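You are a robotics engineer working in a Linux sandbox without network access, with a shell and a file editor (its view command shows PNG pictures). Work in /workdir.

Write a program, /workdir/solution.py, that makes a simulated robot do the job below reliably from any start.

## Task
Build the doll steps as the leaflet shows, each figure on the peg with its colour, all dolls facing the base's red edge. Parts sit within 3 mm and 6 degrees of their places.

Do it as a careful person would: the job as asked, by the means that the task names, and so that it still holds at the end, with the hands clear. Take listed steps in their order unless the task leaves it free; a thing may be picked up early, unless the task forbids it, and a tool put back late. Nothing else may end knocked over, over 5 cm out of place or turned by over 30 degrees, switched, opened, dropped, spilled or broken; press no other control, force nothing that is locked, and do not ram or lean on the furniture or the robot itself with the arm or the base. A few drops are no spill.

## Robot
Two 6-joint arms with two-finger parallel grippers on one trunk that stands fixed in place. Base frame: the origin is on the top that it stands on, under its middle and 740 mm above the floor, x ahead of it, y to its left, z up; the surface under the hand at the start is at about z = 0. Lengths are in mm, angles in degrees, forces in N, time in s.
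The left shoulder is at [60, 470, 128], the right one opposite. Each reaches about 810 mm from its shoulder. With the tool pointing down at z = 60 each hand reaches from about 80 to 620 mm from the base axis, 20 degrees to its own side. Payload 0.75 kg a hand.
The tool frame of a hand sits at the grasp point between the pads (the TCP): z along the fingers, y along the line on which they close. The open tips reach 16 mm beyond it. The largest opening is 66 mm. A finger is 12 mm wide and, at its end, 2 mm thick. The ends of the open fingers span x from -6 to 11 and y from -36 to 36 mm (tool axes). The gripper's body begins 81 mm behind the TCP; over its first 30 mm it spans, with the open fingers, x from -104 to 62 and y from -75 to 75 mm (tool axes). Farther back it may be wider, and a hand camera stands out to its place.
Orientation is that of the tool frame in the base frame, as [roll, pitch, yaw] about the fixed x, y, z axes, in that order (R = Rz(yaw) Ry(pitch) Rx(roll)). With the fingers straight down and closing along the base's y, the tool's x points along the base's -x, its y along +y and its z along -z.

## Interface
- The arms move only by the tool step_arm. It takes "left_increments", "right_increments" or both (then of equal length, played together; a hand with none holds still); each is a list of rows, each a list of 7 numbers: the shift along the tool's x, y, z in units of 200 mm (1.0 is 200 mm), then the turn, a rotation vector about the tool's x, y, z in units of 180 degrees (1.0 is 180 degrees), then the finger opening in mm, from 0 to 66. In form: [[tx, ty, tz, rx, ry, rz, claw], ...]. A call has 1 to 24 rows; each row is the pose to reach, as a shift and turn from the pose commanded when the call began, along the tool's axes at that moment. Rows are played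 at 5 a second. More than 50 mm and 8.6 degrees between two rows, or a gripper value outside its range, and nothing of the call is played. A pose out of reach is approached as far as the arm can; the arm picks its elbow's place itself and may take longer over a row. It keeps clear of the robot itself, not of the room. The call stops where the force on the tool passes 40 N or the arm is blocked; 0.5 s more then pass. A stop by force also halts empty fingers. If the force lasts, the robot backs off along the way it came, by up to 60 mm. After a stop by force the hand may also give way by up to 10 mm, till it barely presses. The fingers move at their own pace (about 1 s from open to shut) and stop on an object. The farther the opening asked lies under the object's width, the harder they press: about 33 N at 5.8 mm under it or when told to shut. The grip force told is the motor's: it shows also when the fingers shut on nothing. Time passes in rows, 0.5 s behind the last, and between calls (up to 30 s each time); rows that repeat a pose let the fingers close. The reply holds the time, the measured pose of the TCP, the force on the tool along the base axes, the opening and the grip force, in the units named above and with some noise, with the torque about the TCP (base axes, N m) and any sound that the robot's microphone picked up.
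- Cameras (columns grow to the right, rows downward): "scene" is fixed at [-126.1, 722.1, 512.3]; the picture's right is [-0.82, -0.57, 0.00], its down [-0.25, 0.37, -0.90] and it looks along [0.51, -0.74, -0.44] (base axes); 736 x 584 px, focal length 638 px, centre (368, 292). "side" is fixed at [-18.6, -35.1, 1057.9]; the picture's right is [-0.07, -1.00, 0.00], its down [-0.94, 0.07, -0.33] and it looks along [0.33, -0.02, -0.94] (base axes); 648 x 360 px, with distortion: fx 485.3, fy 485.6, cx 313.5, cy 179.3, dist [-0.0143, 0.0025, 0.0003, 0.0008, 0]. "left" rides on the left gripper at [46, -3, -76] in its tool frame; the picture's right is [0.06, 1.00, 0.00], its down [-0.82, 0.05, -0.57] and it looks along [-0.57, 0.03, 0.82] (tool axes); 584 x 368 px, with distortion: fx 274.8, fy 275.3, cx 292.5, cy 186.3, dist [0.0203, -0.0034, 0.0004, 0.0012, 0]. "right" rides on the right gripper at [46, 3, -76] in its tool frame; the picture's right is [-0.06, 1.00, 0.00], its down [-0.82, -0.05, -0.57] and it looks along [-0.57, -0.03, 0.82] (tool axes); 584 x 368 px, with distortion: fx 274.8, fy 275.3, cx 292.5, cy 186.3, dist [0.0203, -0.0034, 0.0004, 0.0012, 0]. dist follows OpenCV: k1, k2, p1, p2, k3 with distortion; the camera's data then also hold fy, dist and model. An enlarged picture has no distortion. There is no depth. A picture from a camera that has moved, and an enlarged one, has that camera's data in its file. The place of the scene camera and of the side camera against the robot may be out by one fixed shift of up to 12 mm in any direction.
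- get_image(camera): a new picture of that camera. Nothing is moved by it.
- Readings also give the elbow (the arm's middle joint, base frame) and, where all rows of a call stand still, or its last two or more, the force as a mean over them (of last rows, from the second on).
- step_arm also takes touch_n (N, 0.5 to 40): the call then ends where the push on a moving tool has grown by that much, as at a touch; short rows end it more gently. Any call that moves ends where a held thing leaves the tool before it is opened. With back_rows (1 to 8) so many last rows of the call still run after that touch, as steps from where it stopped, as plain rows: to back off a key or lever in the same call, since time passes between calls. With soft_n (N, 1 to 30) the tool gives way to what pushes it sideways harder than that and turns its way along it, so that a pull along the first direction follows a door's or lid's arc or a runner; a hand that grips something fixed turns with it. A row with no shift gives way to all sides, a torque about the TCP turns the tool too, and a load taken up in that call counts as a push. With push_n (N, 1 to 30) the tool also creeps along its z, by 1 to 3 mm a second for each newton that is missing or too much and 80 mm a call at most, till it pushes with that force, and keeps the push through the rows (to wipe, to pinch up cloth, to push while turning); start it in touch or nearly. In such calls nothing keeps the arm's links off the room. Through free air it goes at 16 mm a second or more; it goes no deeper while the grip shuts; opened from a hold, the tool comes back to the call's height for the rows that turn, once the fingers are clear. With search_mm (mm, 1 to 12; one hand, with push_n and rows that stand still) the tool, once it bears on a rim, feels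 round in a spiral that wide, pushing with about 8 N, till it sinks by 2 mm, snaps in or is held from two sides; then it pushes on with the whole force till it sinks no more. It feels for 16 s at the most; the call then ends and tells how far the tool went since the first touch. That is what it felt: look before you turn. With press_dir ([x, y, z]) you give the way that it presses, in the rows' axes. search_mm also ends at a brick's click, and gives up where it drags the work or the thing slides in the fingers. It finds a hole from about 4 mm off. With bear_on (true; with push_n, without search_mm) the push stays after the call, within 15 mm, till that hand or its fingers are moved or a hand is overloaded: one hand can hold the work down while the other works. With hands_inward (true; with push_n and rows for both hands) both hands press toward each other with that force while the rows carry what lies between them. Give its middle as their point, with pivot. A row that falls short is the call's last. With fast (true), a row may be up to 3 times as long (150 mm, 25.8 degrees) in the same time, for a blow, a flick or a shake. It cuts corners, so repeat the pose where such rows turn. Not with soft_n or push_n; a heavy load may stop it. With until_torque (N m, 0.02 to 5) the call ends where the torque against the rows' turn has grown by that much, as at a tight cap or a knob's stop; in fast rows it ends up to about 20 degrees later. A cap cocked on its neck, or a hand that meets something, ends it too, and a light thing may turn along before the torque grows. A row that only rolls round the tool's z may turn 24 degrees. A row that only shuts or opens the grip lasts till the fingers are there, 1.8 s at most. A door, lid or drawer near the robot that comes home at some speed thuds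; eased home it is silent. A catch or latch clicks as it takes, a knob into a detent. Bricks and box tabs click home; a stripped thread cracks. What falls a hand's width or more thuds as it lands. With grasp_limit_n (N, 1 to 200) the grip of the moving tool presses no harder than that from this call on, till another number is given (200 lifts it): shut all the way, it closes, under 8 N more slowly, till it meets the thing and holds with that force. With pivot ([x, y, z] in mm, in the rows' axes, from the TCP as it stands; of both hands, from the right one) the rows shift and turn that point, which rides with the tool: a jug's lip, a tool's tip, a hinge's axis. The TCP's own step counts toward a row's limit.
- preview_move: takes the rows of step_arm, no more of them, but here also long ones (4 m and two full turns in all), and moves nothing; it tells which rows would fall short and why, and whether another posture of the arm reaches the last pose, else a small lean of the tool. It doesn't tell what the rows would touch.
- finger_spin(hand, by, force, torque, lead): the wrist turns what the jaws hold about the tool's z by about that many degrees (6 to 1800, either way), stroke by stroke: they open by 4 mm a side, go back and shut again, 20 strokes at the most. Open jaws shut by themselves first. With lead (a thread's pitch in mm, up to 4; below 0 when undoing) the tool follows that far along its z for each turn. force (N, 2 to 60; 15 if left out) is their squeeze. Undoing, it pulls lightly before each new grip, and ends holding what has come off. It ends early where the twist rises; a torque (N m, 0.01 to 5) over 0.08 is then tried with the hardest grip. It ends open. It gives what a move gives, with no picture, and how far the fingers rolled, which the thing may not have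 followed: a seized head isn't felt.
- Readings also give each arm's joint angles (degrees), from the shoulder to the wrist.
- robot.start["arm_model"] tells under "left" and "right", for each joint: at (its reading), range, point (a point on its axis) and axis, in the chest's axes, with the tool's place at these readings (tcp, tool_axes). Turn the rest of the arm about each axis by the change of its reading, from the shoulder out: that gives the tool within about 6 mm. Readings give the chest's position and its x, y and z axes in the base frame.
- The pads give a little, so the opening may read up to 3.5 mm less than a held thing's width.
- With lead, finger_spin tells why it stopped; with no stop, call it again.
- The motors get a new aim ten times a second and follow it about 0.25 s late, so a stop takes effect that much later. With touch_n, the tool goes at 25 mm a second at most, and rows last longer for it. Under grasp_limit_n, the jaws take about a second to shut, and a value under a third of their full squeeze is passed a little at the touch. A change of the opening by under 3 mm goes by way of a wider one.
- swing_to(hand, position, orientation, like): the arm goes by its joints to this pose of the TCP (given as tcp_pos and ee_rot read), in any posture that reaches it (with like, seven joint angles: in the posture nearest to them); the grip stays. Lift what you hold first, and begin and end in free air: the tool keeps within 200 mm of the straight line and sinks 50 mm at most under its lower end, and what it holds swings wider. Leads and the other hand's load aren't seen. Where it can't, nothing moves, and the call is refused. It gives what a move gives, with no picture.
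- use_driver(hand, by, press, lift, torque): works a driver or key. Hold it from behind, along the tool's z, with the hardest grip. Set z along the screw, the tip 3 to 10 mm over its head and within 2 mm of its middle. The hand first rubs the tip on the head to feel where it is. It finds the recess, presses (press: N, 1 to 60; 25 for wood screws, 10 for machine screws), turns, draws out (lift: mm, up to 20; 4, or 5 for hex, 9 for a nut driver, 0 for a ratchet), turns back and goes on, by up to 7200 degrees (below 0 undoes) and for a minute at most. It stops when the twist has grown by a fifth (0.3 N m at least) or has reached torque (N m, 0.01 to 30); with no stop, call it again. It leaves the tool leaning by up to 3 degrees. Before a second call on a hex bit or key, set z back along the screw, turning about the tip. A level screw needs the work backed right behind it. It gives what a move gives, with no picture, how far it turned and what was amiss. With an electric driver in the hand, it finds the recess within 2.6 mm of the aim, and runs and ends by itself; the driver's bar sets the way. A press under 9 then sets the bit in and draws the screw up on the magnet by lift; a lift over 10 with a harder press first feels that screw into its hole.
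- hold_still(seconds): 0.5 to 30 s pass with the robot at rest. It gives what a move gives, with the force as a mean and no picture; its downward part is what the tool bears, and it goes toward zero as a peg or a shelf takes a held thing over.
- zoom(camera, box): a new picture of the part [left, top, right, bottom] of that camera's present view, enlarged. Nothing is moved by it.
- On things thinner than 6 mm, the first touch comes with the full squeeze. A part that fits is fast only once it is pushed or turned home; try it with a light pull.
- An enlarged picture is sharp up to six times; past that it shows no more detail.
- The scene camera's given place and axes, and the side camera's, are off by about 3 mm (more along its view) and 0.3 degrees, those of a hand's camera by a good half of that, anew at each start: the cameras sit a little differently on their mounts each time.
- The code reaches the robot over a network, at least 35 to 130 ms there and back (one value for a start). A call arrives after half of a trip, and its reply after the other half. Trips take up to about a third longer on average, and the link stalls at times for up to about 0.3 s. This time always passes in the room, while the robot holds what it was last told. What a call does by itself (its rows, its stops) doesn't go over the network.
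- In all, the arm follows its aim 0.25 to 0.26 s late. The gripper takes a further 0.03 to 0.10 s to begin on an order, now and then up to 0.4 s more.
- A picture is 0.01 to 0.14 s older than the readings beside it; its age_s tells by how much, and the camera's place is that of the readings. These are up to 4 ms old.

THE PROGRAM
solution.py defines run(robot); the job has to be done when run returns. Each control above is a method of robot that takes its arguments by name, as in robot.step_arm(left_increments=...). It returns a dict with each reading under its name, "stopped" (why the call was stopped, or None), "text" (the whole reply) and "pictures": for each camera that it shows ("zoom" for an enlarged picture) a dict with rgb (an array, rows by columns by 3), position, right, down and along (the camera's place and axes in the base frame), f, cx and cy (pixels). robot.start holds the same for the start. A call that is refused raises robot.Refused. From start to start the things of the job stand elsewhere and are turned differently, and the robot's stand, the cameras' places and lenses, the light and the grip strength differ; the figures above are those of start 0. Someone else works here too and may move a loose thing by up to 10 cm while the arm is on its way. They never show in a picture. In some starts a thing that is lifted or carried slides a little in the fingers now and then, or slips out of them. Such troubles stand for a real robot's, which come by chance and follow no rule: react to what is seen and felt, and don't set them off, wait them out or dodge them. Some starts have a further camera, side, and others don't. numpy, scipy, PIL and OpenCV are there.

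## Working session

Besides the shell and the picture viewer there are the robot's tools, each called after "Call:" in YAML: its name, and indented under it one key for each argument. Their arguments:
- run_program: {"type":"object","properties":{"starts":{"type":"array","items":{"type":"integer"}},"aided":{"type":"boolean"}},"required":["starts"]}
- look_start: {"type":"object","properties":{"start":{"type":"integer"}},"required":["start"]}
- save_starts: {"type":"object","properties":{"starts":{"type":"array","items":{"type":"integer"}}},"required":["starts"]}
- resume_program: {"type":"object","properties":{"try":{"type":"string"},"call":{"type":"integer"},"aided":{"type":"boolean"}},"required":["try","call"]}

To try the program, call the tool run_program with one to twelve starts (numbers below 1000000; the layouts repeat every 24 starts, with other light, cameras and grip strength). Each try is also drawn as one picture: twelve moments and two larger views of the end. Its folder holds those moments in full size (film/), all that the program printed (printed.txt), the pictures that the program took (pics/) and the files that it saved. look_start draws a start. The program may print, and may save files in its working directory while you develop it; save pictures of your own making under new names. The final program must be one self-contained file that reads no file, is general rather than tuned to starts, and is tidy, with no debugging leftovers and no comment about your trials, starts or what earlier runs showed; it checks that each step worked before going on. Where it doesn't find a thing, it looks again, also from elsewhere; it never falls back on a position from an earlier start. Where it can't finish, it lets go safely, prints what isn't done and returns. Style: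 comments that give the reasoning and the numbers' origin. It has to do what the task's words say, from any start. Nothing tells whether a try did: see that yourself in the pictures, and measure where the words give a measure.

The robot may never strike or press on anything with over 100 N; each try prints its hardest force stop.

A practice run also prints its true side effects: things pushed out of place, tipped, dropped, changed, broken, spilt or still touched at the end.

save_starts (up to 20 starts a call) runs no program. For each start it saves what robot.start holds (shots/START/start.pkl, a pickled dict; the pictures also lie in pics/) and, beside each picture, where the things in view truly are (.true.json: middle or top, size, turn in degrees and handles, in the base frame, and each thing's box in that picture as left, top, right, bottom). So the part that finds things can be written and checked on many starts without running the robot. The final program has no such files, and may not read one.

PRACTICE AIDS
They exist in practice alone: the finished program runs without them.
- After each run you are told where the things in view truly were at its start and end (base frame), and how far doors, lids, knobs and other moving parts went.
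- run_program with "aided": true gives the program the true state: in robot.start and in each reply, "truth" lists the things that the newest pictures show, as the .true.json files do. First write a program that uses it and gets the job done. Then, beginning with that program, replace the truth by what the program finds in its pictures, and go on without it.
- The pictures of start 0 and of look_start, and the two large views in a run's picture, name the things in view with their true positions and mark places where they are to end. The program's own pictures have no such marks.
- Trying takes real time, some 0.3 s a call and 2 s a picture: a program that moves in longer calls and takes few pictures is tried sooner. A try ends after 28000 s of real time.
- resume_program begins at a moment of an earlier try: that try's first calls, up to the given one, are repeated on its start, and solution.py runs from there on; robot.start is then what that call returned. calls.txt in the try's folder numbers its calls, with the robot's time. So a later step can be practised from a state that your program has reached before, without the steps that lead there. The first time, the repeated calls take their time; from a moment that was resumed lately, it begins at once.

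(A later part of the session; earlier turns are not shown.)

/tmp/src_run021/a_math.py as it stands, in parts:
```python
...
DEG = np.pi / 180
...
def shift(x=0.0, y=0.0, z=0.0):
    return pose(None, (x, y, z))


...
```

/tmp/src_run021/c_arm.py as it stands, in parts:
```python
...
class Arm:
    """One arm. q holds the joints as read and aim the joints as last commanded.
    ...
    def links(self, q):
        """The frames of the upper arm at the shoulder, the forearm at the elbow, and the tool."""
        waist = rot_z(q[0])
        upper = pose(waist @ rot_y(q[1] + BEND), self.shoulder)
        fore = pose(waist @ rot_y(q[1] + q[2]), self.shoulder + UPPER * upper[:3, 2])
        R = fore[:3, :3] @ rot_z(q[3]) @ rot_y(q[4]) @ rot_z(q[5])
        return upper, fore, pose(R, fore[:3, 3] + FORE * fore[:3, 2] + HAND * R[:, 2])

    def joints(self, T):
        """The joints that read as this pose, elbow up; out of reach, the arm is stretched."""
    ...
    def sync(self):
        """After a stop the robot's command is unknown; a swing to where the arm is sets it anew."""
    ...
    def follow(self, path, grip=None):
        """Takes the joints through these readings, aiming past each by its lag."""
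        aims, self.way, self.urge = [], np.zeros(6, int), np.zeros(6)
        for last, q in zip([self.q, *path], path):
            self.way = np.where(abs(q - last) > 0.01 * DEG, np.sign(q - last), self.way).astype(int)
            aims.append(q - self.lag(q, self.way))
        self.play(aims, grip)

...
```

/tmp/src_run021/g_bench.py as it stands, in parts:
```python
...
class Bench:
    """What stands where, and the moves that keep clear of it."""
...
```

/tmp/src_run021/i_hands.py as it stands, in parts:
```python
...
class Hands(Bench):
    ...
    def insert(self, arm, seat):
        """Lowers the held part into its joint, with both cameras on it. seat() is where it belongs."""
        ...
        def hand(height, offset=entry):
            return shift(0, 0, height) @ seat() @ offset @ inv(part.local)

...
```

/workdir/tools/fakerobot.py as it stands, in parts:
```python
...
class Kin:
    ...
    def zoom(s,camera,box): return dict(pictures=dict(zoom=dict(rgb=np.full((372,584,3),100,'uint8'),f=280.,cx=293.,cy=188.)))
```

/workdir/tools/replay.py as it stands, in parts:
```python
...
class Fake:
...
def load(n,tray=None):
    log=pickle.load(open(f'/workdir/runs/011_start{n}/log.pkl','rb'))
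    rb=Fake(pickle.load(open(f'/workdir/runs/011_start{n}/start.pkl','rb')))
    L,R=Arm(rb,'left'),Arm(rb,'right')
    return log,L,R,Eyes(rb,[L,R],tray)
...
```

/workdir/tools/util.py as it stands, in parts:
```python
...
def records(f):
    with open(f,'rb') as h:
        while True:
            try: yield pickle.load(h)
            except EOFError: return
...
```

Call:
run_program:
  starts: [44,41,55,72,50,30,35,62,39,43]

```text
start 44: the program ran to its end; ended at 1051 s after 1033 calls; force stops 6, the hardest at 49 N; side effects: doll side1 is still touched; picture: runs/021_start44/film.png
truly, at the start (base frame, mm): grooved base middle [270.0, -6.0, 28.0], turned 168.0 degrees; stepped side middle [430.0, -194.0, 78.0], turned -89.0 degrees; stepped side middle [430.0, -249.0, 78.0], turned -89.0 degrees; green tread middle [398.0, 286.0, 35.0], turned -89.0 degrees; yellow doll middle [149.0, -240.0, 12.0], turned -80.0 degrees; blue doll middle [374.0, -307.0, 48.0], turned 26.0 degrees; pink doll middle [385.0, -434.0, 48.0], turned 126.0 degrees; white doll middle [510.0, -100.0, 48.0], turned -99.0 degrees; yellow tread middle [230.0, 284.0, 35.0], turned -89.0 degrees; purple doll middle [143.0, -286.0, 30.0], turned -128.0 degrees; green doll middle [289.0, -360.0, 48.0], turned 98.0 degrees; orange doll middle [451.0, -130.0, 48.0], turned 59.0 degrees; red tread middle [314.0, 285.0, 35.0], turned -89.0 degrees; red doll middle [137.0, -424.0, 50.0], turned -28.0 degrees; toy water pot middle [222.0, -374.0, 48.0], turned 41.0 degrees; black doll middle [155.0, -364.0, 35.0], turned -84.0 degrees
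truly, at the end (base frame, mm): grooved base middle [336.0, -6.0, 28.0], turned -30.0 degrees; stepped side middle [240.0, 50.0, 89.0], turned -30.0 degrees; stepped side middle [377.0, -290.0, 66.0], turned 83.0 degrees; green tread middle [398.0, 286.0, 35.0], turned -89.0 degrees; yellow doll middle [149.0, -240.0, 12.0], turned -80.0 degrees; blue doll middle [401.0, -347.0, 30.0], turned 32.0 degrees; pink doll middle [385.0, -433.0, 48.0], turned 126.0 degrees; white doll middle [134.0, -148.0, 30.0], turned -13.0 degrees; yellow tread middle [230.0, 284.0, 35.0], turned -89.0 degrees; purple doll middle [456.0, -481.0, 30.0], turned -91.0 degrees; green doll middle [289.0, -360.0, 48.0], turned 98.0 degrees; orange doll middle [268.0, -223.0, 48.0], turned -21.0 degrees; red tread middle [314.0, 285.0, 35.0], turned -89.0 degrees; red doll middle [137.0, -423.0, 50.0], turned -26.0 degrees; toy water pot middle [223.0, -151.0, 48.0], turned -166.0 degrees; black doll middle [381.0, -527.0, 35.0], turned -104.0 degrees
Trying again, as no hand reaches the red doll.
Trying again, as no hand reaches the red doll.
Trying again, as the left arm is not allowed there.
Trying again, as no hand reaches the red doll.
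Trying again, as no hand reaches the red doll.
Trying again, as the right arm stopped in row 21 (right hand): the force on the tool passed its limit at 47 N (the readings are from after the stop); the commanded pose is now the measured one.
While putting it aside: the second side does not show as it should.
Trying again, as the right arm stopped in row 21 (right hand): the force on the tool passed its limit at 47 N (the readings are from after the stop); the commanded pose is now the measured one.
While putting it aside: the left arm fell short of its aim.
Trying again, as the right arm stopped in row 22 (right hand): the force on the tool passed its limit at 45 N (the readings are from after the stop); the commanded pose is now the measured one.
While putting it aside: the second side does not show as it should.
Trying again, as the right arm fell short of its aim.
While putting it aside: the left arm fell short of its aim.
Trying again, as no room for the right arm.
While putting it aside: there is no place to put the second side down.
Trying again, as no room for the right arm.
While putting it aside: there is no place to put the second side down.
Trying again, as no hand reaches the red doll.
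Trying again, as no hand reaches the red doll.
Trying again, as no room for the right arm.
While putting it aside: there is no place to put the second side down.
Trying again, as no room for the right arm.
STOPPED by the development cap
cpu 205 s, real 2481 s

start 41: the program ran to its end; ended at 1185 s after 1210 calls; force stops 0; side effects: none; picture: runs/021_start41/film.png
truly, at the start (base frame, mm): grooved base middle [335.0, 40.0, 28.0], turned -90.0 degrees; stepped side middle [428.0, -144.0, 78.0], turned -90.0 degrees; stepped side middle [429.0, -199.0, 78.0], turned -90.0 degrees; green tread middle [399.0, 336.0, 35.0], turned -90.0 degrees; yellow doll middle [513.0, 55.0, 48.0], turned 10.0 degrees; blue doll middle [360.0, -442.0, 12.0], turned -171.0 degrees; pink doll middle [481.0, -322.0, 48.0], turned -106.0 degrees; white doll middle [162.0, 47.0, 30.0], turned 137.0 degrees; yellow tread middle [231.0, 335.0, 35.0], turned -90.0 degrees; purple doll middle [472.0, -253.0, 48.0], turned 38.0 degrees; green doll middle [161.0, -190.0, 30.0], turned 116.0 degrees; orange doll middle [321.0, -413.0, 30.0], turned 136.0 degrees; red tread middle [315.0, 335.0, 35.0], turned -90.0 degrees; red doll middle [156.0, -439.0, 51.0], turned 106.0 degrees; toy water pot middle [201.0, -15.0, 48.0], turned 136.0 degrees; black doll middle [354.0, -299.0, 53.0], turned -140.0 degrees
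truly, at the end (base frame, mm): grooved base middle [322.0, 34.0, 28.0], turned -32.0 degrees; stepped side middle [228.0, 94.0, 89.0], turned -32.0 degrees; stepped side middle [417.0, -25.0, 89.0], turned -32.0 degrees; green tread middle [294.0, -11.0, 73.0], turned -33.0 degrees; yellow doll middle [220.0, 29.0, 103.0], turned -33.0 degrees; blue doll middle [267.0, -1.0, 103.0], turned -32.0 degrees; pink doll middle [315.0, -31.0, 103.0], turned -32.0 degrees; white doll middle [362.0, -62.0, 103.0], turned -33.0 degrees; yellow tread middle [323.0, 34.0, 109.0], turned -32.0 degrees; purple doll middle [264.0, 65.0, 139.0], turned -32.0 degrees; green doll middle [320.0, 30.0, 139.0], turned -33.0 degrees; orange doll middle [376.0, -5.0, 139.0], turned -32.0 degrees; red tread middle [352.0, 80.0, 145.0], turned -32.0 degrees; red doll middle [292.0, 110.0, 179.0], turned -33.0 degrees; toy water pot middle [349.0, 75.0, 175.0], turned 122.0 degrees; black doll middle [404.0, 39.0, 180.0], turned -32.0 degrees
Trying again, as no hand reaches the red doll.
The doll steps are built.
cpu 273 s, real 2743 s

start 55: the program ran to its end; ended at 1238 s after 1314 calls; force stops 0; side effects: none; picture: runs/021_start55/film.png
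truly, at the start (base frame, mm): grooved base middle [329.0, -2.0, 28.0], turned -90.0 degrees; stepped side middle [421.0, -187.0, 78.0], turned -90.0 degrees; stepped side middle [421.0, -242.0, 78.0], turned -90.0 degrees; green tread middle [395.0, 293.0, 35.0], turned -90.0 degrees; yellow doll middle [389.0, -382.0, 48.0], turned 134.0 degrees; blue doll middle [356.0, -459.0, 30.0], turned 40.0 degrees; pink doll middle [131.0, -316.0, 30.0], turned -32.0 degrees; white doll middle [203.0, 68.0, 48.0], turned -68.0 degrees; yellow tread middle [227.0, 293.0, 35.0], turned -90.0 degrees; purple doll middle [467.0, -57.0, 48.0], turned -171.0 degrees; green doll middle [127.0, -139.0, 30.0], turned 171.0 degrees; orange doll middle [160.0, -198.0, 30.0], turned -44.0 degrees; red tread middle [311.0, 293.0, 35.0], turned -90.0 degrees; red doll middle [263.0, -504.0, 11.0], turned 153.0 degrees; toy water pot middle [203.0, -451.0, 30.0], turned -125.0 degrees; black doll middle [533.0, -290.0, 35.0], turned -161.0 degrees
truly, at the end (base frame, mm): grooved base middle [320.0, 0.0, 28.0], turned -33.0 degrees; stepped side middle [226.0, 61.0, 89.0], turned -33.0 degrees; stepped side middle [414.0, -60.0, 89.0], turned -33.0 degrees; green tread middle [291.0, -45.0, 73.0], turned -33.0 degrees; yellow doll middle [217.0, -4.0, 103.0], turned -33.0 degrees; blue doll middle [265.0, -34.0, 103.0], turned -31.0 degrees; pink doll middle [312.0, -64.0, 103.0], turned -33.0 degrees; white doll middle [359.0, -95.0, 103.0], turned -34.0 degrees; yellow tread middle [321.0, 0.0, 109.0], turned -32.0 degrees; purple doll middle [262.0, 30.0, 139.0], turned -33.0 degrees; green doll middle [317.0, -5.0, 139.0], turned -32.0 degrees; orange doll middle [373.0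, -40.0, 139.0], turned -33.0 degrees; red tread middle [349.0, 45.0, 145.0], turned -33.0 degrees; red doll middle [291.0, 76.0, 179.0], turned -33.0 degrees; toy water pot middle [346.0, 40.0, 175.0], turned 178.0 degrees; black doll middle [402.0, 4.0, 180.0], turned -33.0 degrees
Trying again, as no hand reaches the pot.
Trying again, as no hand reaches the pot.
Trying again, as no hand reaches the pot.
Trying again, as no hand reaches the pot.
The doll steps are built.
cpu 281 s, real 2753 s

start 72: the program ran to its end; ended at 1498 s after 1528 calls; force stops 0; side effects: none; picture: runs/021_start72/film.png
truly, at the start (base frame, mm): grooved base middle [342.0, 3.0, 28.0], turned -91.0 degrees; stepped side middle [433.0, -183.0, 78.0], turned -91.0 degrees; stepped side middle [432.0, -238.0, 78.0], turned -91.0 degrees; green tread middle [411.0, 298.0, 35.0], turned -91.0 degrees; yellow doll middle [185.0, 59.0, 30.0], turned 30.0 degrees; blue doll middle [248.0, -283.0, 48.0], turned -171.0 degrees; pink doll middle [464.0, -418.0, 48.0], turned -118.0 degrees; white doll middle [148.0, -77.0, 30.0], turned 142.0 degrees; yellow tread middle [243.0, 299.0, 35.0], turned -91.0 degrees; purple doll middle [318.0, -422.0, 48.0], turned -26.0 degrees; green doll middle [157.0, -197.0, 12.0], turned 64.0 degrees; orange doll middle [509.0, 26.0, 48.0], turned -141.0 degrees; red tread middle [327.0, 298.0, 35.0], turned -91.0 degrees; red doll middle [187.0, -462.0, 35.0], turned -176.0 degrees; toy water pot middle [124.0, -231.0, 13.0], turned -96.0 degrees; black doll middle [130.0, -149.0, 35.0], turned 120.0 degrees
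truly, at the end (base frame, mm): grooved base middle [329.0, -1.0, 28.0], turned -32.0 degrees; stepped side middle [234.0, 59.0, 89.0], turned -32.0 degrees; stepped side middle [425.0, -59.0, 89.0], turned -32.0 degrees; green tread middle [301.0, -46.0, 73.0], turned -32.0 degrees; yellow doll middle [226.0, -6.0, 103.0], turned -31.0 degrees; blue doll middle [274.0, -36.0, 103.0], turned -29.0 degrees; pink doll middle [322.0, -65.0, 103.0], turned -32.0 degrees; white doll middle [369.0, -95.0, 103.0], turned -32.0 degrees; yellow tread middle [330.0, 0.0, 109.0], turned -32.0 degrees; green doll middle [327.0, -5.0, 139.0], turned -32.0 degrees; orange doll middle [383.0, -40.0, 139.0], turned -31.0 degrees; red tread middle [358.0, 45.0, 145.0], turned -32.0 degrees; red doll middle [299.0, 74.0, 179.0], turned -32.0 degrees; toy water pot middle [355.0, 39.0, 175.0], turned 73.0 degrees; black doll middle [411.0, 5.0, 180.0], turned -32.0 degrees; orange arch middle [367.0, 59.0, 192.0], turned -32.0 degrees
The doll steps are built.
cpu 387 s, real 3315 s

start 50: the program ran to its end; ended at 1437 s after 1453 calls; force stops 0; side effects: none; picture: runs/021_start50/film.png
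truly, at the start (base frame, mm): grooved base middle [342.0, 65.0, 28.0], turned -91.0 degrees; stepped side middle [431.0, -122.0, 78.0], turned -91.0 degrees; stepped side middle [430.0, -177.0, 78.0], turned -91.0 degrees; green tread middle [413.0, 359.0, 35.0], turned -91.0 degrees; yellow doll middle [204.0, 62.0, 48.0], turned -64.0 degrees; blue doll middle [503.0, 34.0, 48.0], turned 147.0 degrees; pink doll middle [146.0, -49.0, 12.0], turned 75.0 degrees; white doll middle [467.0, -54.0, 48.0], turned 138.0 degrees; yellow tread middle [245.0, 361.0, 35.0], turned -91.0 degrees; purple doll middle [269.0, -132.0, 48.0], turned 72.0 degrees; green doll middle [402.0, -310.0, 48.0], turned -141.0 degrees; orange doll middle [206.0, -244.0, 48.0], turned -7.0 degrees; red tread middle [329.0, 360.0, 35.0], turned -91.0 degrees; red doll middle [162.0, -140.0, 35.0], turned 98.0 degrees; toy water pot middle [152.0, -283.0, 30.0], turned -89.0 degrees; black doll middle [508.0, -229.0, 53.0], turned 158.0 degrees
truly, at the end (base frame, mm): grooved base middle [330.0, 56.0, 28.0], turned -32.0 degrees; stepped side middle [235.0, 116.0, 89.0], turned -32.0 degrees; stepped side middle [425.0, -2.0, 89.0], turned -32.0 degrees; green tread middle [302.0, 11.0, 73.0], turned -32.0 degrees; yellow doll middle [227.0, 50.0, 103.0], turned -32.0 degrees; blue doll middle [275.0, 21.0, 103.0], turned -32.0 degrees; pink doll middle [290.0, -774.0, 12.0], turned -26.0 degrees; white doll middle [371.0, -39.0, 103.0], turned -32.0 degrees; yellow tread middle [329.0, 57.0, 109.0], turned -32.0 degrees; purple doll middle [270.0, 86.0, 139.0], turned -32.0 degrees; green doll middle [326.0, 52.0, 139.0], turned -31.0 degrees; orange doll middle [382.0, 17.0, 139.0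], turned -32.0 degrees; red tread middle [358.0, 103.0, 145.0], turned -32.0 degrees; red doll middle [300.0, 133.0, 180.0], turned -32.0 degrees; toy water pot middle [355.0, 97.0, 175.0], turned -164.0 degrees; black doll middle [411.0, 62.0, 180.0], turned -32.0 degrees
Trying again, as the right arm stopped in row 13 (right hand): the held thing left the tool; the commanded pose is now the measured one.
Trying again, as the pink doll is not to be seen.
Trying again, as the pink doll is not to be seen.
Trying again, as the pink doll is not to be seen.
Trying again, as the pink doll is not to be seen.
Not in place: pink doll.
cpu 326 s, real 3019 s

start 30: the program ran to its end; ended at 1140 s after 1267 calls; force stops 0; side effects: none; picture: runs/021_start30/film.png
truly, at the start (base frame, mm): grooved base middle [280.0, -5.0, 28.0], turned 88.0 degrees; stepped side middle [421.0, -187.0, 78.0], turned -90.0 degrees; stepped side middle [421.0, -242.0, 78.0], turned -90.0 degrees; green tread middle [395.0, 293.0, 35.0], turned -90.0 degrees; yellow doll middle [130.0, 2.0, 30.0], turned 180.0 degrees; blue doll middle [425.0, -354.0, 48.0], turned 74.0 degrees; pink doll middle [246.0, -257.0, 48.0], turned -146.0 degrees; white doll middle [268.0, -448.0, 30.0], turned 151.0 degrees; yellow tread middle [227.0, 293.0, 35.0], turned -90.0 degrees; purple doll middle [131.0, -99.0, 30.0], turned 17.0 degrees; green doll middle [219.0, -333.0, 48.0], turned 93.0 degrees; orange doll middle [265.0, -385.0, 48.0], turned -171.0 degrees; red tread middle [311.0, 293.0, 35.0], turned -90.0 degrees; red doll middle [544.0, -117.0, 35.0], turned -123.0 degrees; toy water pot middle [158.0, -219.0, 30.0], turned -172.0 degrees; black doll middle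 [547.0, -172.0, 35.0], turned 159.0 degrees
truly, at the end (base frame, mm): grooved base middle [315.0, 1.0, 28.0], turned -30.0 degrees; stepped side middle [218.0, 57.0, 89.0], turned -30.0 degrees; stepped side middle [413.0, -53.0, 89.0], turned -29.0 degrees; green tread middle [289.0, -46.0, 73.0], turned -29.0 degrees; yellow doll middle [213.0, -9.0, 103.0], turned -30.0 degrees; blue doll middle [262.0, -37.0, 103.0], turned -29.0 degrees; pink doll middle [311.0, -64.0, 103.0], turned -30.0 degrees; white doll middle [360.0, -92.0, 103.0], turned -29.0 degrees; yellow tread middle [316.0, 2.0, 109.0], turned -29.0 degrees; purple doll middle [256.0, 30.0, 139.0], turned -29.0 degrees; green doll middle [313.0, -3.0, 139.0], turned -30.0 degrees; orange doll middle [371.0, -35.0, 139.0], turned -29.0 degrees; red tread middle [342.0, 49.0, 145.0], turned -30.0 degrees; red doll middle [282.0, 76.0, 180.0], turned -30.0 degrees; toy water pot middle [339.0, 44.0, 175.0], turned -80.0 degrees; black doll middle [396.0, 11.0, 180.0], turned -30.0 degrees
Trying again, as no hand reaches the black doll.
The doll steps are built.
cpu 255 s, real 2563 s

start 35: the program ran to its end; ended at 1082 s after 1168 calls; force stops 0; side effects: none; picture: runs/021_start35/film.png
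truly, at the start (base frame, mm): grooved base middle [329.0, 48.0, 28.0], turned -90.0 degrees; stepped side middle [421.0, -137.0, 78.0], turned -90.0 degrees; stepped side middle [421.0, -192.0, 78.0], turned -90.0 degrees; green tread middle [395.0, 343.0, 35.0], turned -90.0 degrees; yellow doll middle [551.0, -81.0, 30.0], turned 125.0 degrees; blue doll middle [430.0, -346.0, 48.0], turned -67.0 degrees; pink doll middle [295.0, -276.0, 48.0], turned 133.0 degrees; white doll middle [171.0, -206.0, 30.0], turned -95.0 degrees; yellow tread middle [227.0, 343.0, 35.0], turned -90.0 degrees; purple doll middle [147.0, 29.0, 30.0], turned 78.0 degrees; green doll middle [489.0, -256.0, 48.0], turned 24.0 degrees; orange doll middle [207.0, 32.0, 48.0], turned -2.0 degrees; red tread middle [311.0, 343.0, 35.0], turned -90.0 degrees; red doll middle [241.0, -149.0, 53.0], turned 118.0 degrees; toy water pot middle [308.0, -414.0, 30.0], turned -60.0 degrees; black doll middle [154.0, -281.0, 35.0], turned -30.0 degrees
truly, at the end (base frame, mm): grooved base middle [313.0, 40.0, 28.0], turned -31.0 degrees; stepped side middle [218.0, 98.0, 89.0], turned -31.0 degrees; stepped side middle [410.0, -17.0, 89.0], turned -31.0 degrees; green tread middle [286.0, -5.0, 73.0], turned -31.0 degrees; yellow doll middle [211.0, 33.0, 103.0], turned -32.0 degrees; blue doll middle [259.0, 5.0, 103.0], turned -32.0 degrees; pink doll middle [307.0, -24.0, 103.0], turned -30.0 degrees; white doll middle [355.0, -53.0, 103.0], turned -30.0 degrees; yellow tread middle [313.0, 40.0, 109.0], turned -31.0 degrees; purple doll middle [254.0, 69.0, 139.0], turned -31.0 degrees; green doll middle [310.0, 35.0, 139.0], turned -31.0 degrees; orange doll middle [367.0, 2.0, 139.0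], turned -32.0 degrees; red tread middle [341.0, 86.0, 145.0], turned -31.0 degrees; red doll middle [281.0, 115.0, 180.0], turned -32.0 degrees; toy water pot middle [338.0, 81.0, 175.0], turned -59.0 degrees; black doll middle [394.0, 47.0, 180.0], turned -32.0 degrees
The doll steps are built.
cpu 259 s, real 2481 s

start 62: the program ran to its end; ended at 316 s after 324 calls; force stops 0; side effects: none; picture: runs/021_start62/film.png
truly, at the start (base frame, mm): grooved base middle [329.0, -2.0, 28.0], turned -90.0 degrees; stepped side middle [421.0, -187.0, 78.0], turned -90.0 degrees; stepped side middle [421.0, -242.0, 78.0], turned -90.0 degrees; green tread middle [395.0, 293.0, 35.0], turned -90.0 degrees; yellow doll middle [233.0, -438.0, 25.0], turned -172.0 degrees; blue doll middle [330.0, -453.0, 30.0], turned -103.0 degrees; pink doll middle [530.0, -286.0, 30.0], turned 74.0 degrees; white doll middle [145.0, -142.0, 30.0], turned -10.0 degrees; yellow tread middle [227.0, 293.0, 35.0], turned -90.0 degrees; purple doll middle [153.0, -10.0, 30.0], turned -69.0 degrees; green doll middle [431.0, -418.0, 48.0], turned -86.0 degrees; orange doll middle [135.0, -317.0, 30.0], turned -146.0 degrees; red tread middle [311.0, 293.0, 35.0], turned -90.0 degrees; red doll middle [553.0, -68.0, 35.0], turned -139.0 degrees; toy water pot middle [164.0, -88.0, 30.0], turned 29.0 degrees; black doll middle [249.0, -269.0, 53.0], turned 126.0 degrees
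truly, at the end (base frame, mm): grooved base middle [320.0, 4.0, 28.0], turned -31.0 degrees; stepped side middle [224.0, 62.0, 89.0], turned -31.0 degrees; stepped side middle [415.0, -54.0, 89.0], turned -31.0 degrees; green tread middle [370.0, 289.0, 34.0], turned -88.0 degrees; yellow doll middle [234.0, -438.0, 25.0], turned -169.0 degrees; blue doll middle [330.0, -453.0, 30.0], turned -103.0 degrees; pink doll middle [530.0, -286.0, 30.0], turned 74.0 degrees; white doll middle [145.0, -142.0, 30.0], turned -10.0 degrees; yellow tread middle [227.0, 293.0, 35.0], turned -90.0 degrees; purple doll middle [397.0, -517.0, 30.0], turned -98.0 degrees; green doll middle [431.0, -418.0, 48.0], turned -86.0 degrees; orange doll middle [135.0, -317.0, 30.0], turned -146.0 degrees; red tread middle [311.0, 293.0, 35.0], turned -90.0 degrees; red doll middle [364.0, -320.0, 53.0], turned -64.0 degrees; toy water pot middle [164.0, -88.0, 30.0], turned 29.0 degrees; black doll middle [249.0, -269.0, 53.0], turned 126.0 degrees
Trying again, as the left arm stopped in row 10 (left hand): the held thing left the tool; the commanded pose is now the measured one.
Trying again, as no hand reaches the green tread.
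Trying again, as no hand reaches the green tread.
Not in place: green tread, yellow tread, red tread, arch, black doll, pot, red doll, orange doll, green doll, purple doll, white doll, pink doll, blue doll, yellow doll.
cpu 80 s, real 694 s

start 39: the program ran to its end; ended at 1119 s after 1206 calls; force stops 0; side effects: none; picture: runs/021_start39/film.png
truly, at the start (base frame, mm): grooved base middle [329.0, -2.0, 28.0], turned -90.0 degrees; stepped side middle [421.0, -187.0, 78.0], turned -90.0 degrees; stepped side middle [421.0, -242.0, 78.0], turned -90.0 degrees; green tread middle [395.0, 293.0, 35.0], turned -90.0 degrees; yellow doll middle [406.0, -485.0, 12.0], turned -163.0 degrees; blue doll middle [531.0, -110.0, 30.0], turned 83.0 degrees; pink doll middle [272.0, -308.0, 48.0], turned 21.0 degrees; white doll middle [476.0, -115.0, 48.0], turned -18.0 degrees; yellow tread middle [227.0, 293.0, 35.0], turned -90.0 degrees; purple doll middle [371.0, -381.0, 48.0], turned -36.0 degrees; green doll middle [462.0, -305.0, 48.0], turned -60.0 degrees; orange doll middle [471.0, -43.0, 48.0], turned 119.0 degrees; red tread middle [311.0, 293.0, 35.0], turned -90.0 degrees; red doll middle [196.0, -81.0, 53.0], turned -121.0 degrees; toy water pot middle [150.0, -140.0, 30.0], turned -122.0 degrees; black doll middle [495.0, -385.0, 53.0], turned 51.0 degrees
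truly, at the end (base frame, mm): grooved base middle [318.0, -1.0, 28.0], turned -32.0 degrees; stepped side middle [224.0, 60.0, 89.0], turned -32.0 degrees; stepped side middle [413.0, -60.0, 89.0], turned -32.0 degrees; green tread middle [290.0, -45.0, 73.0], turned -32.0 degrees; yellow doll middle [216.0, -5.0, 103.0], turned -33.0 degrees; blue doll middle [263.0, -36.0, 103.0], turned -33.0 degrees; pink doll middle [311.0, -65.0, 103.0], turned -32.0 degrees; white doll middle [358.0, -95.0, 103.0], turned -33.0 degrees; yellow tread middle [318.0, 0.0, 109.0], turned -32.0 degrees; purple doll middle [259.0, 31.0, 139.0], turned -32.0 degrees; green doll middle [315.0, -4.0, 139.0], turned -32.0 degrees; orange doll middle [371.0, -40.0, 139.0], turned -33.0 degrees; red tread middle [347.0, 46.0, 145.0], turned -32.0 degrees; red doll middle [288.0, 75.0, 179.0], turned -33.0 degrees; toy water pot middle [344.0, 40.0, 175.0], turned 7.0 degrees; black doll middle [400.0, 5.0, 180.0], turned -32.0 degrees
The doll steps are built.
cpu 264 s, real 2553 s

start 43: the program ran to its end; ended at 1031 s after 1182 calls; force stops 0; side effects: none; picture: runs/021_start43/film.png
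truly, at the start (base frame, mm): grooved base middle [257.0, 20.0, 28.0], turned -16.0 degrees; stepped side middle [421.0, -187.0, 78.0], turned -90.0 degrees; stepped side middle [421.0, -242.0, 78.0], turned -90.0 degrees; green tread middle [395.0, 293.0, 35.0], turned -90.0 degrees; yellow doll middle [298.0, -383.0, 48.0], turned 32.0 degrees; blue doll middle [473.0, -325.0, 48.0], turned -40.0 degrees; pink doll middle [538.0, -255.0, 30.0], turned 23.0 degrees; white doll middle [217.0, -200.0, 48.0], turned -148.0 degrees; yellow tread middle [227.0, 293.0, 35.0], turned -90.0 degrees; purple doll middle [145.0, -325.0, 30.0], turned 85.0 degrees; green doll middle [301.0, -187.0, 48.0], turned 73.0 degrees; orange doll middle [383.0, -388.0, 48.0], turned -127.0 degrees; red tread middle [311.0, 293.0, 35.0], turned -90.0 degrees; red doll middle [156.0, -252.0, 35.0], turned 59.0 degrees; toy water pot middle [410.0, -142.0, 48.0], turned -178.0 degrees; black doll middle [161.0, -150.0, 35.0], turned -131.0 degrees
truly, at the end (base frame, mm): grooved base middle [318.0, -1.0, 28.0], turned -30.0 degrees; stepped side middle [221.0, 56.0, 89.0], turned -30.0 degrees; stepped side middle [414.0, -58.0, 89.0], turned -31.0 degrees; green tread middle [291.0, -47.0, 73.0], turned -31.0 degrees; yellow doll middle [215.0, -9.0, 103.0], turned -30.0 degrees; blue doll middle [264.0, -38.0, 103.0], turned -32.0 degrees; pink doll middle [312.0, -66.0, 103.0], turned -30.0 degrees; white doll middle [360.0, -95.0, 103.0], turned -31.0 degrees; yellow tread middle [318.0, -1.0, 109.0], turned -31.0 degrees; purple doll middle [259.0, 28.0, 139.0], turned -30.0 degrees; green doll middle [316.0, -6.0, 139.0], turned -31.0 degrees; orange doll middle [372.0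, -40.0, 139.0], turned -30.0 degrees; red tread middle [346.0, 46.0, 145.0], turned -30.0 degrees; red doll middle [285.0, 74.0, 179.0], turned -30.0 degrees; toy water pot middle [342.0, 41.0, 175.0], turned -163.0 degrees; black doll middle [400.0, 8.0, 180.0], turned -29.0 degrees
The doll steps are built.
cpu 247 s, real 2454 s
```

```bash
cd /workdir; grep -n -E "sweep|TROUBLE|veto" runs/021_start44/trace.txt | cut -c1-330 | head -24; grep -c veto runs/021_*/trace.txt; n=$(grep -n sweep runs/021_start44/trace.txt | head -1 | cut -d: -f1); sed -n "$((n-14)),$((n+26))p" runs/021_start44/trace.txt | cut -c1-420
```

```text
44: 314 TROUBLE red doll no hand reaches the red doll
49: 324 TROUBLE red doll no hand reaches the red doll
165: 620 veto left [ -74.96   35.57   71.92   10.03   90.65 -154.37] [ -76.79   39.33   57.41    9.99  102.22 -152.58] left hand would fall short: row 3, 4, 5, 6, 7 (row 3: the arm would meet the other arm; short by 11.0 mm and 0.0 degrees; another posture of the arm reaches the last pose)
166: 620 TROUBLE base the left arm is not allowed there
167: 626 veto left [ -74.96   35.57   71.92   10.03   90.65 -154.37] [ -76.85   39.18   57.54    9.9   102.29 -152.84] left hand would fall short: row 3, 4, 5, 6, 7 (row 3: the arm would meet the other arm; short by 11.0 mm and 0.0 degrees; another posture of the arm reaches the last pose)
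425:1259 TROUBLE red doll no hand reaches the red doll
446:1330 TROUBLE red doll no hand reaches the red doll
476:1445 sweep red doll [ 140.56 -425.52   50.5 ] [ 157.88 -348.39   23.  ] -31.10 [ 68.5  -41.32   0.  ]
481:1468 TROUBLE second side the right arm stopped in row 21 (right hand): the force on the tool passed its limit at 47 N (the readings are from after the stop); the commanded pose is now the measured one
513:1594 sweep red doll [ 139.77 -425.57   50.5 ] [ 156.81 -348.37   23.  ] -30.88 [ 68.66 -41.06   0.  ]
518:1615 TROUBLE second side the right arm stopped in row 21 (right hand): the force on the tool passed its limit at 47 N (the readings are from after the stop); the commanded pose is now the measured one
553:1742 sweep red doll [ 139.28 -425.58   50.5 ] [ 156.13 -348.34   23.  ] -30.74 [ 68.76 -40.89   0.  ]
558:1761 TROUBLE second side the right arm stopped in row 22 (right hand): the force on the tool passed its limit at 45 N (the readings are from after the stop); the commanded pose is now the measured one
589:1888 sweep red doll [ 138.9  -425.55   50.5 ] [ 155.57 -348.27   23.  ] -30.61 [ 68.86 -40.73   0.  ]
595:1916 TROUBLE second side the right arm fell short of its aim
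624:2091 TROUBLE second side no room for the right arm
643:2188 TROUBLE second side no room for the right arm
658:2246 TROUBLE red doll no hand reaches the red doll
663:2270 TROUBLE red doll no hand reaches the red doll
699:2394 TROUBLE second side no room for the right arm
runs/021_start30/trace.txt:0
runs/021_start35/trace.txt:0
runs/021_start39/trace.txt:0
runs/021_start41/trace.txt:0
runs/021_start43/trace.txt:0
runs/021_start44/trace.txt:2
runs/021_start50/trace.txt:0
runs/021_start55/trace.txt:0
runs/021_start62/trace.txt:0
runs/021_start72/trace.txt:0
1405 line right [0.99 0.03 1.19] [-0.11 -0.14 -0.09 -0.12  0.1  -0.18] [-0.1  0.1  4.2]
1412 line right [1.01 1.11 0.62] [ 0.08  0.15 -0.26 -0.47  0.    0.76] [ 0.2  0.5 -3.5]
1415 fit #121 r 0.72 tray:111/0.67 first_side:26/0.92 green_tread:113/0.49 red_tread:17/0.88 arch:68/0.87 base:106/0.88 pot:62/0.76
1415 take second side right [   0.     15.     55.   -115.23  115.23   22.4 ] 0.00
1423 fit #122 r 0.80 tray:78/0.85 second_side:107/0.83 base:47/0.83
1426 line right [-0.14  0.51  1.  ] [ 0.08 -0.06 -0.06 -0.11  0.   -0.06] [-2.5 -3.3  0.4]
1426 settle 0 [-0.15  0.49] 1.00
1428 line right [ 0.32 -0.42 -1.04] [-0.04  0.09  0.03 -0.05 -0.04 -0.09] [-3.6 -5.6 -0.5]
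1430 fit #123 r 0.62 tray:87/0.89 second_side:143/0.72 arch:52/0.00 base:17/0.76
1430 settle 0 [ 0.21 -0.12] -0.30
1430 at grasp [ 0.13 -0.23  0.24 -0.24  0.06 -0.11]
1435 width 8.20
1441 line right [ 0.73  0.21 -2.25] [-0.01  0.36 -0.22 -0.09  0.05 -0.04] [ 0.3  0.5 -2.9]
1443 fit #124 r 0.77 tray:61/0.80 second_side:70/0.81 base:34/0.85
1445 sweep red doll [ 140.56 -425.52   50.5 ] [ 157.88 -348.39   23.  ] -31.10 [ 68.5  -41.32   0.  ]
1454 fit #125 r 0.77 tray:28/0.71 second_side:76/0.91
1456 line right [-0.01 -1.26 -1.23] [-0.13 -0.49  0.46 -0.14 -0.27 -0.1 ] [1.  0.7 3.1]
1456 settle 0 [ 0.02 -1.24] -1.20
1465 SHORT right [13.05 -5.32  1.41 -2.13  0.49 12.54] [ 31.84 -46.62 157.79  17.81  49.55 -36.18] time: 581.0 | left_tcp_pos: [276.4, 429.8, 266.6] | left_ee_rot: [-178.6, 4.4, -178.9] | left_contact_force: [0.4, 0.1, 1.0] | left_wrist_torque: [0.01, 0.03, 0.0] | left_grip_width: 65.9 | left_grasp_force: 0.1 | left_joint angles: [10.0, -28.8, 0.0, 109.9, 0.6, 94.3, 11.1] | left_elbow: [-30.9, 486.0, 420.1] | right_t
1468 TROUBLE second side the right arm stopped in row 21 (right hand): the force on the tool passed its limit at 47 N (the readings are from after the stop); the commanded pose is now the measured one
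1477 line right [ 0.32 -1.42 -0.26] [-0.35 -0.1   0.04 -0.15  0.19  0.11] [ 0.7 -0.1 -3.4]
1477 aside second side [ 433.73 -241.71   18.  ] -88.13 1.00
1487 face left -75 [62, 170, np.float64(1.0)]
1505 fit #126 rl 0.70 tray:725/0.82 second_side:160/0.18
1507 fit #127 rl 0.70 tray:723/0.82 second_side:152/0.18
1507 err second side [ 1.49  2.97 31.73  1.07 -0.19  0.24]
1530 line right [ 0.07 -0.05  0.56] [-0.15 -0.06 -0.07  0.38  0.03 -0.74] [ 0.5  1.5 -3.1]
1530 face right -75 [0, 260, np.float64(1.0)]
1536 fit #128 r 0.61 tray:197/0.82 second_side:123/0.33
1536 fit #129 r 0.62 tray:196/0.82 second_side:122/0.35
1536 fit #130 r 0.62 tray:197/0.83 second_side:123/0.32
1537 face right -75 [0, 290, np.float64(0.8333333333333334)]
1541 fit #131 r 0.65 tray:320/0.67
1542 face right 15 [45, 350, np.float64(0.9166666666666666)]
1550 fit #132 r 0.61 tray:249/0.53 arch:13/0.85 base:86/0.88
1551 found second side [ 388.99 -242.86   77.5 ] 0.69 0.81 [ 387.68 -242.92   78.87] 0.25
1552 face right -75 [0, 260, np.float64(1.0)]
1561 fit #133 r 0.88 tray:197/0.90 second_side:113/0.92
1561 take second side right [   0.     15.     55.   -115.23  115.23   22.4 ] 0.00
1568 SHORT left [ 2.42  1.18 -0.04 -0.71 -0.73  3.03] [ -8.74 -28.25 109.76  -1.02  93.56  -9.38] time: 628.6 | left_tcp_pos: [281.2, 432.4, 265.8] | left_ee_rot: [-178.2, 4.7, -179.4] | left_contact_force: [3.6, -0.2, 1.0] | left_wrist_torque: [-0.08, -0.08, 0.01] | left_grip_width: 65.9 | left_grasp_force: 0.1 | left_joint angles: [8.7, -28.2, 0.0, 109.8, 1.1, 93.6, 9.2] | left_elbow: [-28.9, 483.1, 420.1] | right_
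1574 fit #134 r 0.82 tray:241/0.81 base:129/0.87 second_side:129/0.85
```

```bash
cd /workdir; python3 - <<'E'
import sys;sys.path.insert(0,'tools')
from util import *
P=list(records('runs/021_start44/plays.pkl'))
from replay import Fake
from g_bench import *
W=Bench(Fake(pickle.load(open('/workdir/shots/20/start.pkl','rb'))));R=W.right
k=[i for i,p in enumerate(P) if p[0]=='right' and abs(p[1][-1][0]-p[2][0])>10*DEG][0]
for p in P[k-2:k+1]:
    print(p[0],len(p[1]),'q',p[2]/DEG,'F',p[3])
for i,q in enumerate(P[k][1]): print(i+1,q/DEG,R.links(q)[2][:3,3])
print('end',R.links(P[k][2])[2][:3,3])
E
python3 tools/show.py 2 1 021_44:124,125,126; grep -n "581\.\|57[0-9]\.[0-9] s" runs/021_start44/calls.txt | head
```

```text
right 14 q [ 42.01 -53.43 148.24   7.48  64.85 -16.1 ] F [2.  1.5 0.3]
right 2 q [ 43.51 -54.3  149.16   6.29  63.54 -14.22] F [1.  0.7 3.1]
right 24 q [ 31.84 -46.62 157.79  17.81  49.55 -36.18] F [ 0.5 -0.3  0.7]
1 [ 43.7  -53.95 150.05   6.52  62.19 -14.48] [ 165.28 -341.66  136.41]
2 [ 43.73 -53.74 150.94   6.6   61.12 -14.61] [ 165.26 -341.51  131.43]
3 [ 43.76 -53.5  151.82   6.68  60.02 -14.75] [ 165.23 -341.36  126.45]
4 [ 43.78 -53.22 152.69   6.78  58.9  -14.89] [ 165.21 -341.21  121.47]
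5 [ 43.81 -52.9  153.56   6.88  57.76 -15.04] [ 165.18 -341.06  116.49]
6 [ 43.84 -52.55 154.41   6.99  56.58 -15.21] [ 165.14 -340.91  111.51]
7 [ 43.87 -52.16 155.26   7.11  55.38 -15.38] [ 165.11 -340.76  106.52]
8 [ 43.9  -51.73 156.1    7.24  54.14 -15.57] [ 165.07 -340.61  101.54]
9 [ 43.92 -51.26 156.93   7.38  52.88 -15.77] [ 165.03 -340.45   96.56]
10 [ 43.95 -50.74 157.75   7.53  51.57 -15.98] [ 164.98 -340.3    91.58]
11 [ 43.98 -50.17 158.56   7.7   50.23 -16.21] [ 164.93 -340.15   86.6 ]
12 [ 44.   -49.55 159.36   7.89  48.85 -16.46] [ 164.88 -340.     81.62]
13 [ 44.03 -48.87 160.15   8.1   47.43 -16.74] [ 164.82 -339.85   76.63]
14 [ 41.05 -48.45 159.07   9.51  47.9  -20.24] [ 171.81 -340.18   81.93]
15 [ 38.41 -47.95 158.91  10.86  48.04 -23.64] [ 175.67 -342.6    81.89]
16 [ 35.85 -47.4  158.72  12.14  48.17 -26.93] [ 179.55 -345.01   81.85]
17 [ 33.38 -46.79 158.51  13.35  48.31 -30.09] [ 183.43 -347.42   81.82]
18 [ 31.01 -46.12 158.28  14.49  48.44 -33.13] [ 187.33 -349.83   81.79]
19 [ 28.73 -45.41 158.02  15.56  48.56 -36.04] [ 191.23 -352.24   81.76]
20 [ 26.55 -44.66 157.73  16.57  48.68 -38.83] [ 195.15 -354.66   81.73]
21 [ 24.47 -43.86 157.43  17.5   48.79 -41.48] [ 199.07 -357.07   81.71]
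22 [ 22.48 -43.04 157.1   18.38  48.89 -44.02] [ 203.   -359.48   81.68]
23 [ 20.59 -42.18 156.75  19.19  48.98 -46.43] [ 206.94 -361.9    81.66]
24 [ 18.79 -41.3  156.38  19.94  49.06 -48.72] [ 210.88 -364.32   81.64]
end [ 180.9 -340.2   87.3]
668:668 571.4 s preview_move
669:669 574.8 s step_arm
670:670 574.8 s zoom
671:671 575.1 s preview_move
672:672 576.1 s step_arm
673:673 576.3 s preview_move
674:674 581.0 s step_arm
675:675 581.8 s swing_to
```

View /workdir/view/a.png

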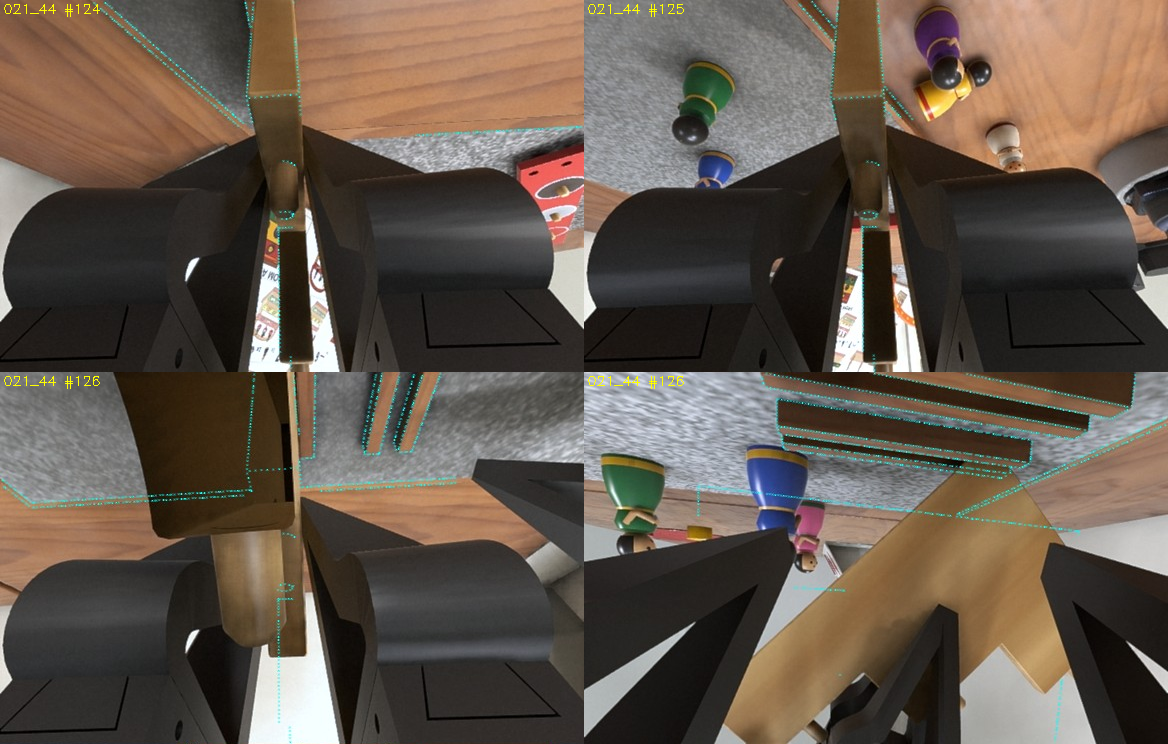

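```bash
cd /workdir; cat > solution.py <<'E'
import sys
sys.path[:0]=['/workdir/tools','/workdir/src']
import pickle
from g_bench import *
def run(robot):
    R=Arm(robot,'right');R.grip=0.0;R.sync()
    cams=pickle.load(open('/workdir/runs/021_start44/../../shots/20/start.pkl','rb'))['pictures']
    boxes={}
    for c in ('scene','side'):
        try: p=robot.get_image(camera=c)['pictures'][c]
        except robot.Refused as e: print(c,e);continue
        d=np.array([110,-420,80.])-p['position'];z=d@p['along'];u=p['cx']+p['f']*(d@p['right'])/z;v=p['cy']+p['f']*(d@p['down'])/z
        r=110*p['f']/z;boxes[c]=[int(u-r),int(v-r),int(u+r),int(v+r)];print(c,p['position'],boxes[c])
    def shots(k):
        for c,b in boxes.items():
            try: cv2.imwrite(f'x_{c}_{k}.png',robot.zoom(camera=c,box=b)['pictures']['zoom']['rgb'][...,::-1])
            except robot.Refused as e: print(c,e)
    T=R.hand.T;shots(0)
    for k in range(1,6):
        R.follow([R.joints(shift(0,0,-8*k+4)@T)]+[R.joints(shift(0,0,-8*k)@T)]*2);shots(k);print(k,R.hand.T[:3,3].round(1),R.force)
E
```

```text
(no output)
```

Call:
resume_program:
  try: "runs/021_start44"
  call: 672

```text
start 44: the program ran to its end; ended at 585 s after 25 calls; force stops 0; side effects: doll side1 is still touched; picture: runs/022_start44/film.png
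truly, at the start (base frame, mm): grooved base middle [270.0, -6.0, 28.0], turned 168.0 degrees; stepped side middle [430.0, -194.0, 78.0], turned -89.0 degrees; stepped side middle [430.0, -249.0, 78.0], turned -89.0 degrees; green tread middle [398.0, 286.0, 35.0], turned -89.0 degrees; yellow doll middle [149.0, -240.0, 12.0], turned -80.0 degrees; blue doll middle [374.0, -307.0, 48.0], turned 26.0 degrees; pink doll middle [385.0, -434.0, 48.0], turned 126.0 degrees; white doll middle [510.0, -100.0, 48.0], turned -99.0 degrees; yellow tread middle [230.0, 284.0, 35.0], turned -89.0 degrees; purple doll middle [143.0, -286.0, 30.0], turned -128.0 degrees; green doll middle [289.0, -360.0, 48.0], turned 98.0 degrees; orange doll middle [451.0, -130.0, 48.0], turned 59.0 degrees; red tread middle [314.0, 285.0, 35.0], turned -89.0 degrees; red doll middle [137.0, -424.0, 50.0], turned -28.0 degrees; toy water pot middle [222.0, -374.0, 48.0], turned 41.0 degrees; black doll middle [155.0, -364.0, 35.0], turned -84.0 degrees
truly, at the end (base frame, mm): grooved base middle [336.0, -7.0, 28.0], turned -30.0 degrees; stepped side middle [240.0, 50.0, 89.0], turned -30.0 degrees; stepped side middle [164.0, -341.0, 117.0], turned -32.0 degrees; green tread middle [398.0, 286.0, 35.0], turned -89.0 degrees; yellow doll middle [149.0, -240.0, 12.0], turned -80.0 degrees; blue doll middle [374.0, -307.0, 48.0], turned 26.0 degrees; pink doll middle [385.0, -433.0, 48.0], turned 126.0 degrees; white doll middle [134.0, -148.0, 30.0], turned -13.0 degrees; yellow tread middle [230.0, 284.0, 35.0], turned -89.0 degrees; purple doll middle [143.0, -286.0, 30.0], turned -128.0 degrees; green doll middle [289.0, -360.0, 48.0], turned 98.0 degrees; orange doll middle [268.0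, -223.0, 48.0], turned -21.0 degrees; red tread middle [314.0, 285.0, 35.0], turned -89.0 degrees; red doll middle [137.0, -423.0, 50.0], turned -27.0 degrees; toy water pot middle [222.0, -151.0, 48.0], turned -166.0 degrees; black doll middle [381.0, -527.0, 35.0], turned -104.0 degrees
scene [-107.3  846.2  496.4] [489, 187, 591, 289]
side [  62.6   78.1 1153.6] [463, 129, 560, 226]
1 [ 166.1 -341.7  134.6] [ 1.3 -0.1  4.6]
2 [ 166.9 -340.   129.5] [4.1 6.3 7.8]
3 [ 167.7 -339.3  121.6] [2.2 3.1 7.4]
4 [ 167.9 -339.6  113.7] [2.9 4.5 6.4]
5 [ 167.8 -339.4  106.1] [4.2 5.9 6.1]
```

```bash
cd /workdir; ls runs/022_start44; python3 - <<'E'
import cv2,numpy as np
rows=[]
for c in ('scene','side'):
    rows.append(np.hstack([cv2.convertScaleAbs(cv2.resize(cv2.imread(f'runs/022_start44/x_{c}_{k}.png'),(480,480)),alpha=1.7) for k in (0,2,5)]))
cv2.imwrite('view/a.png',np.vstack(rows))
E
```

```text
calls.txt
film
film.png
pics
printed.txt
solution.py
x_scene_0.png
x_scene_1.png
x_scene_2.png
x_scene_3.png
x_scene_4.png
x_scene_5.png
x_side_0.png
x_side_1.png
x_side_2.png
x_side_3.png
x_side_4.png
x_side_5.png
```

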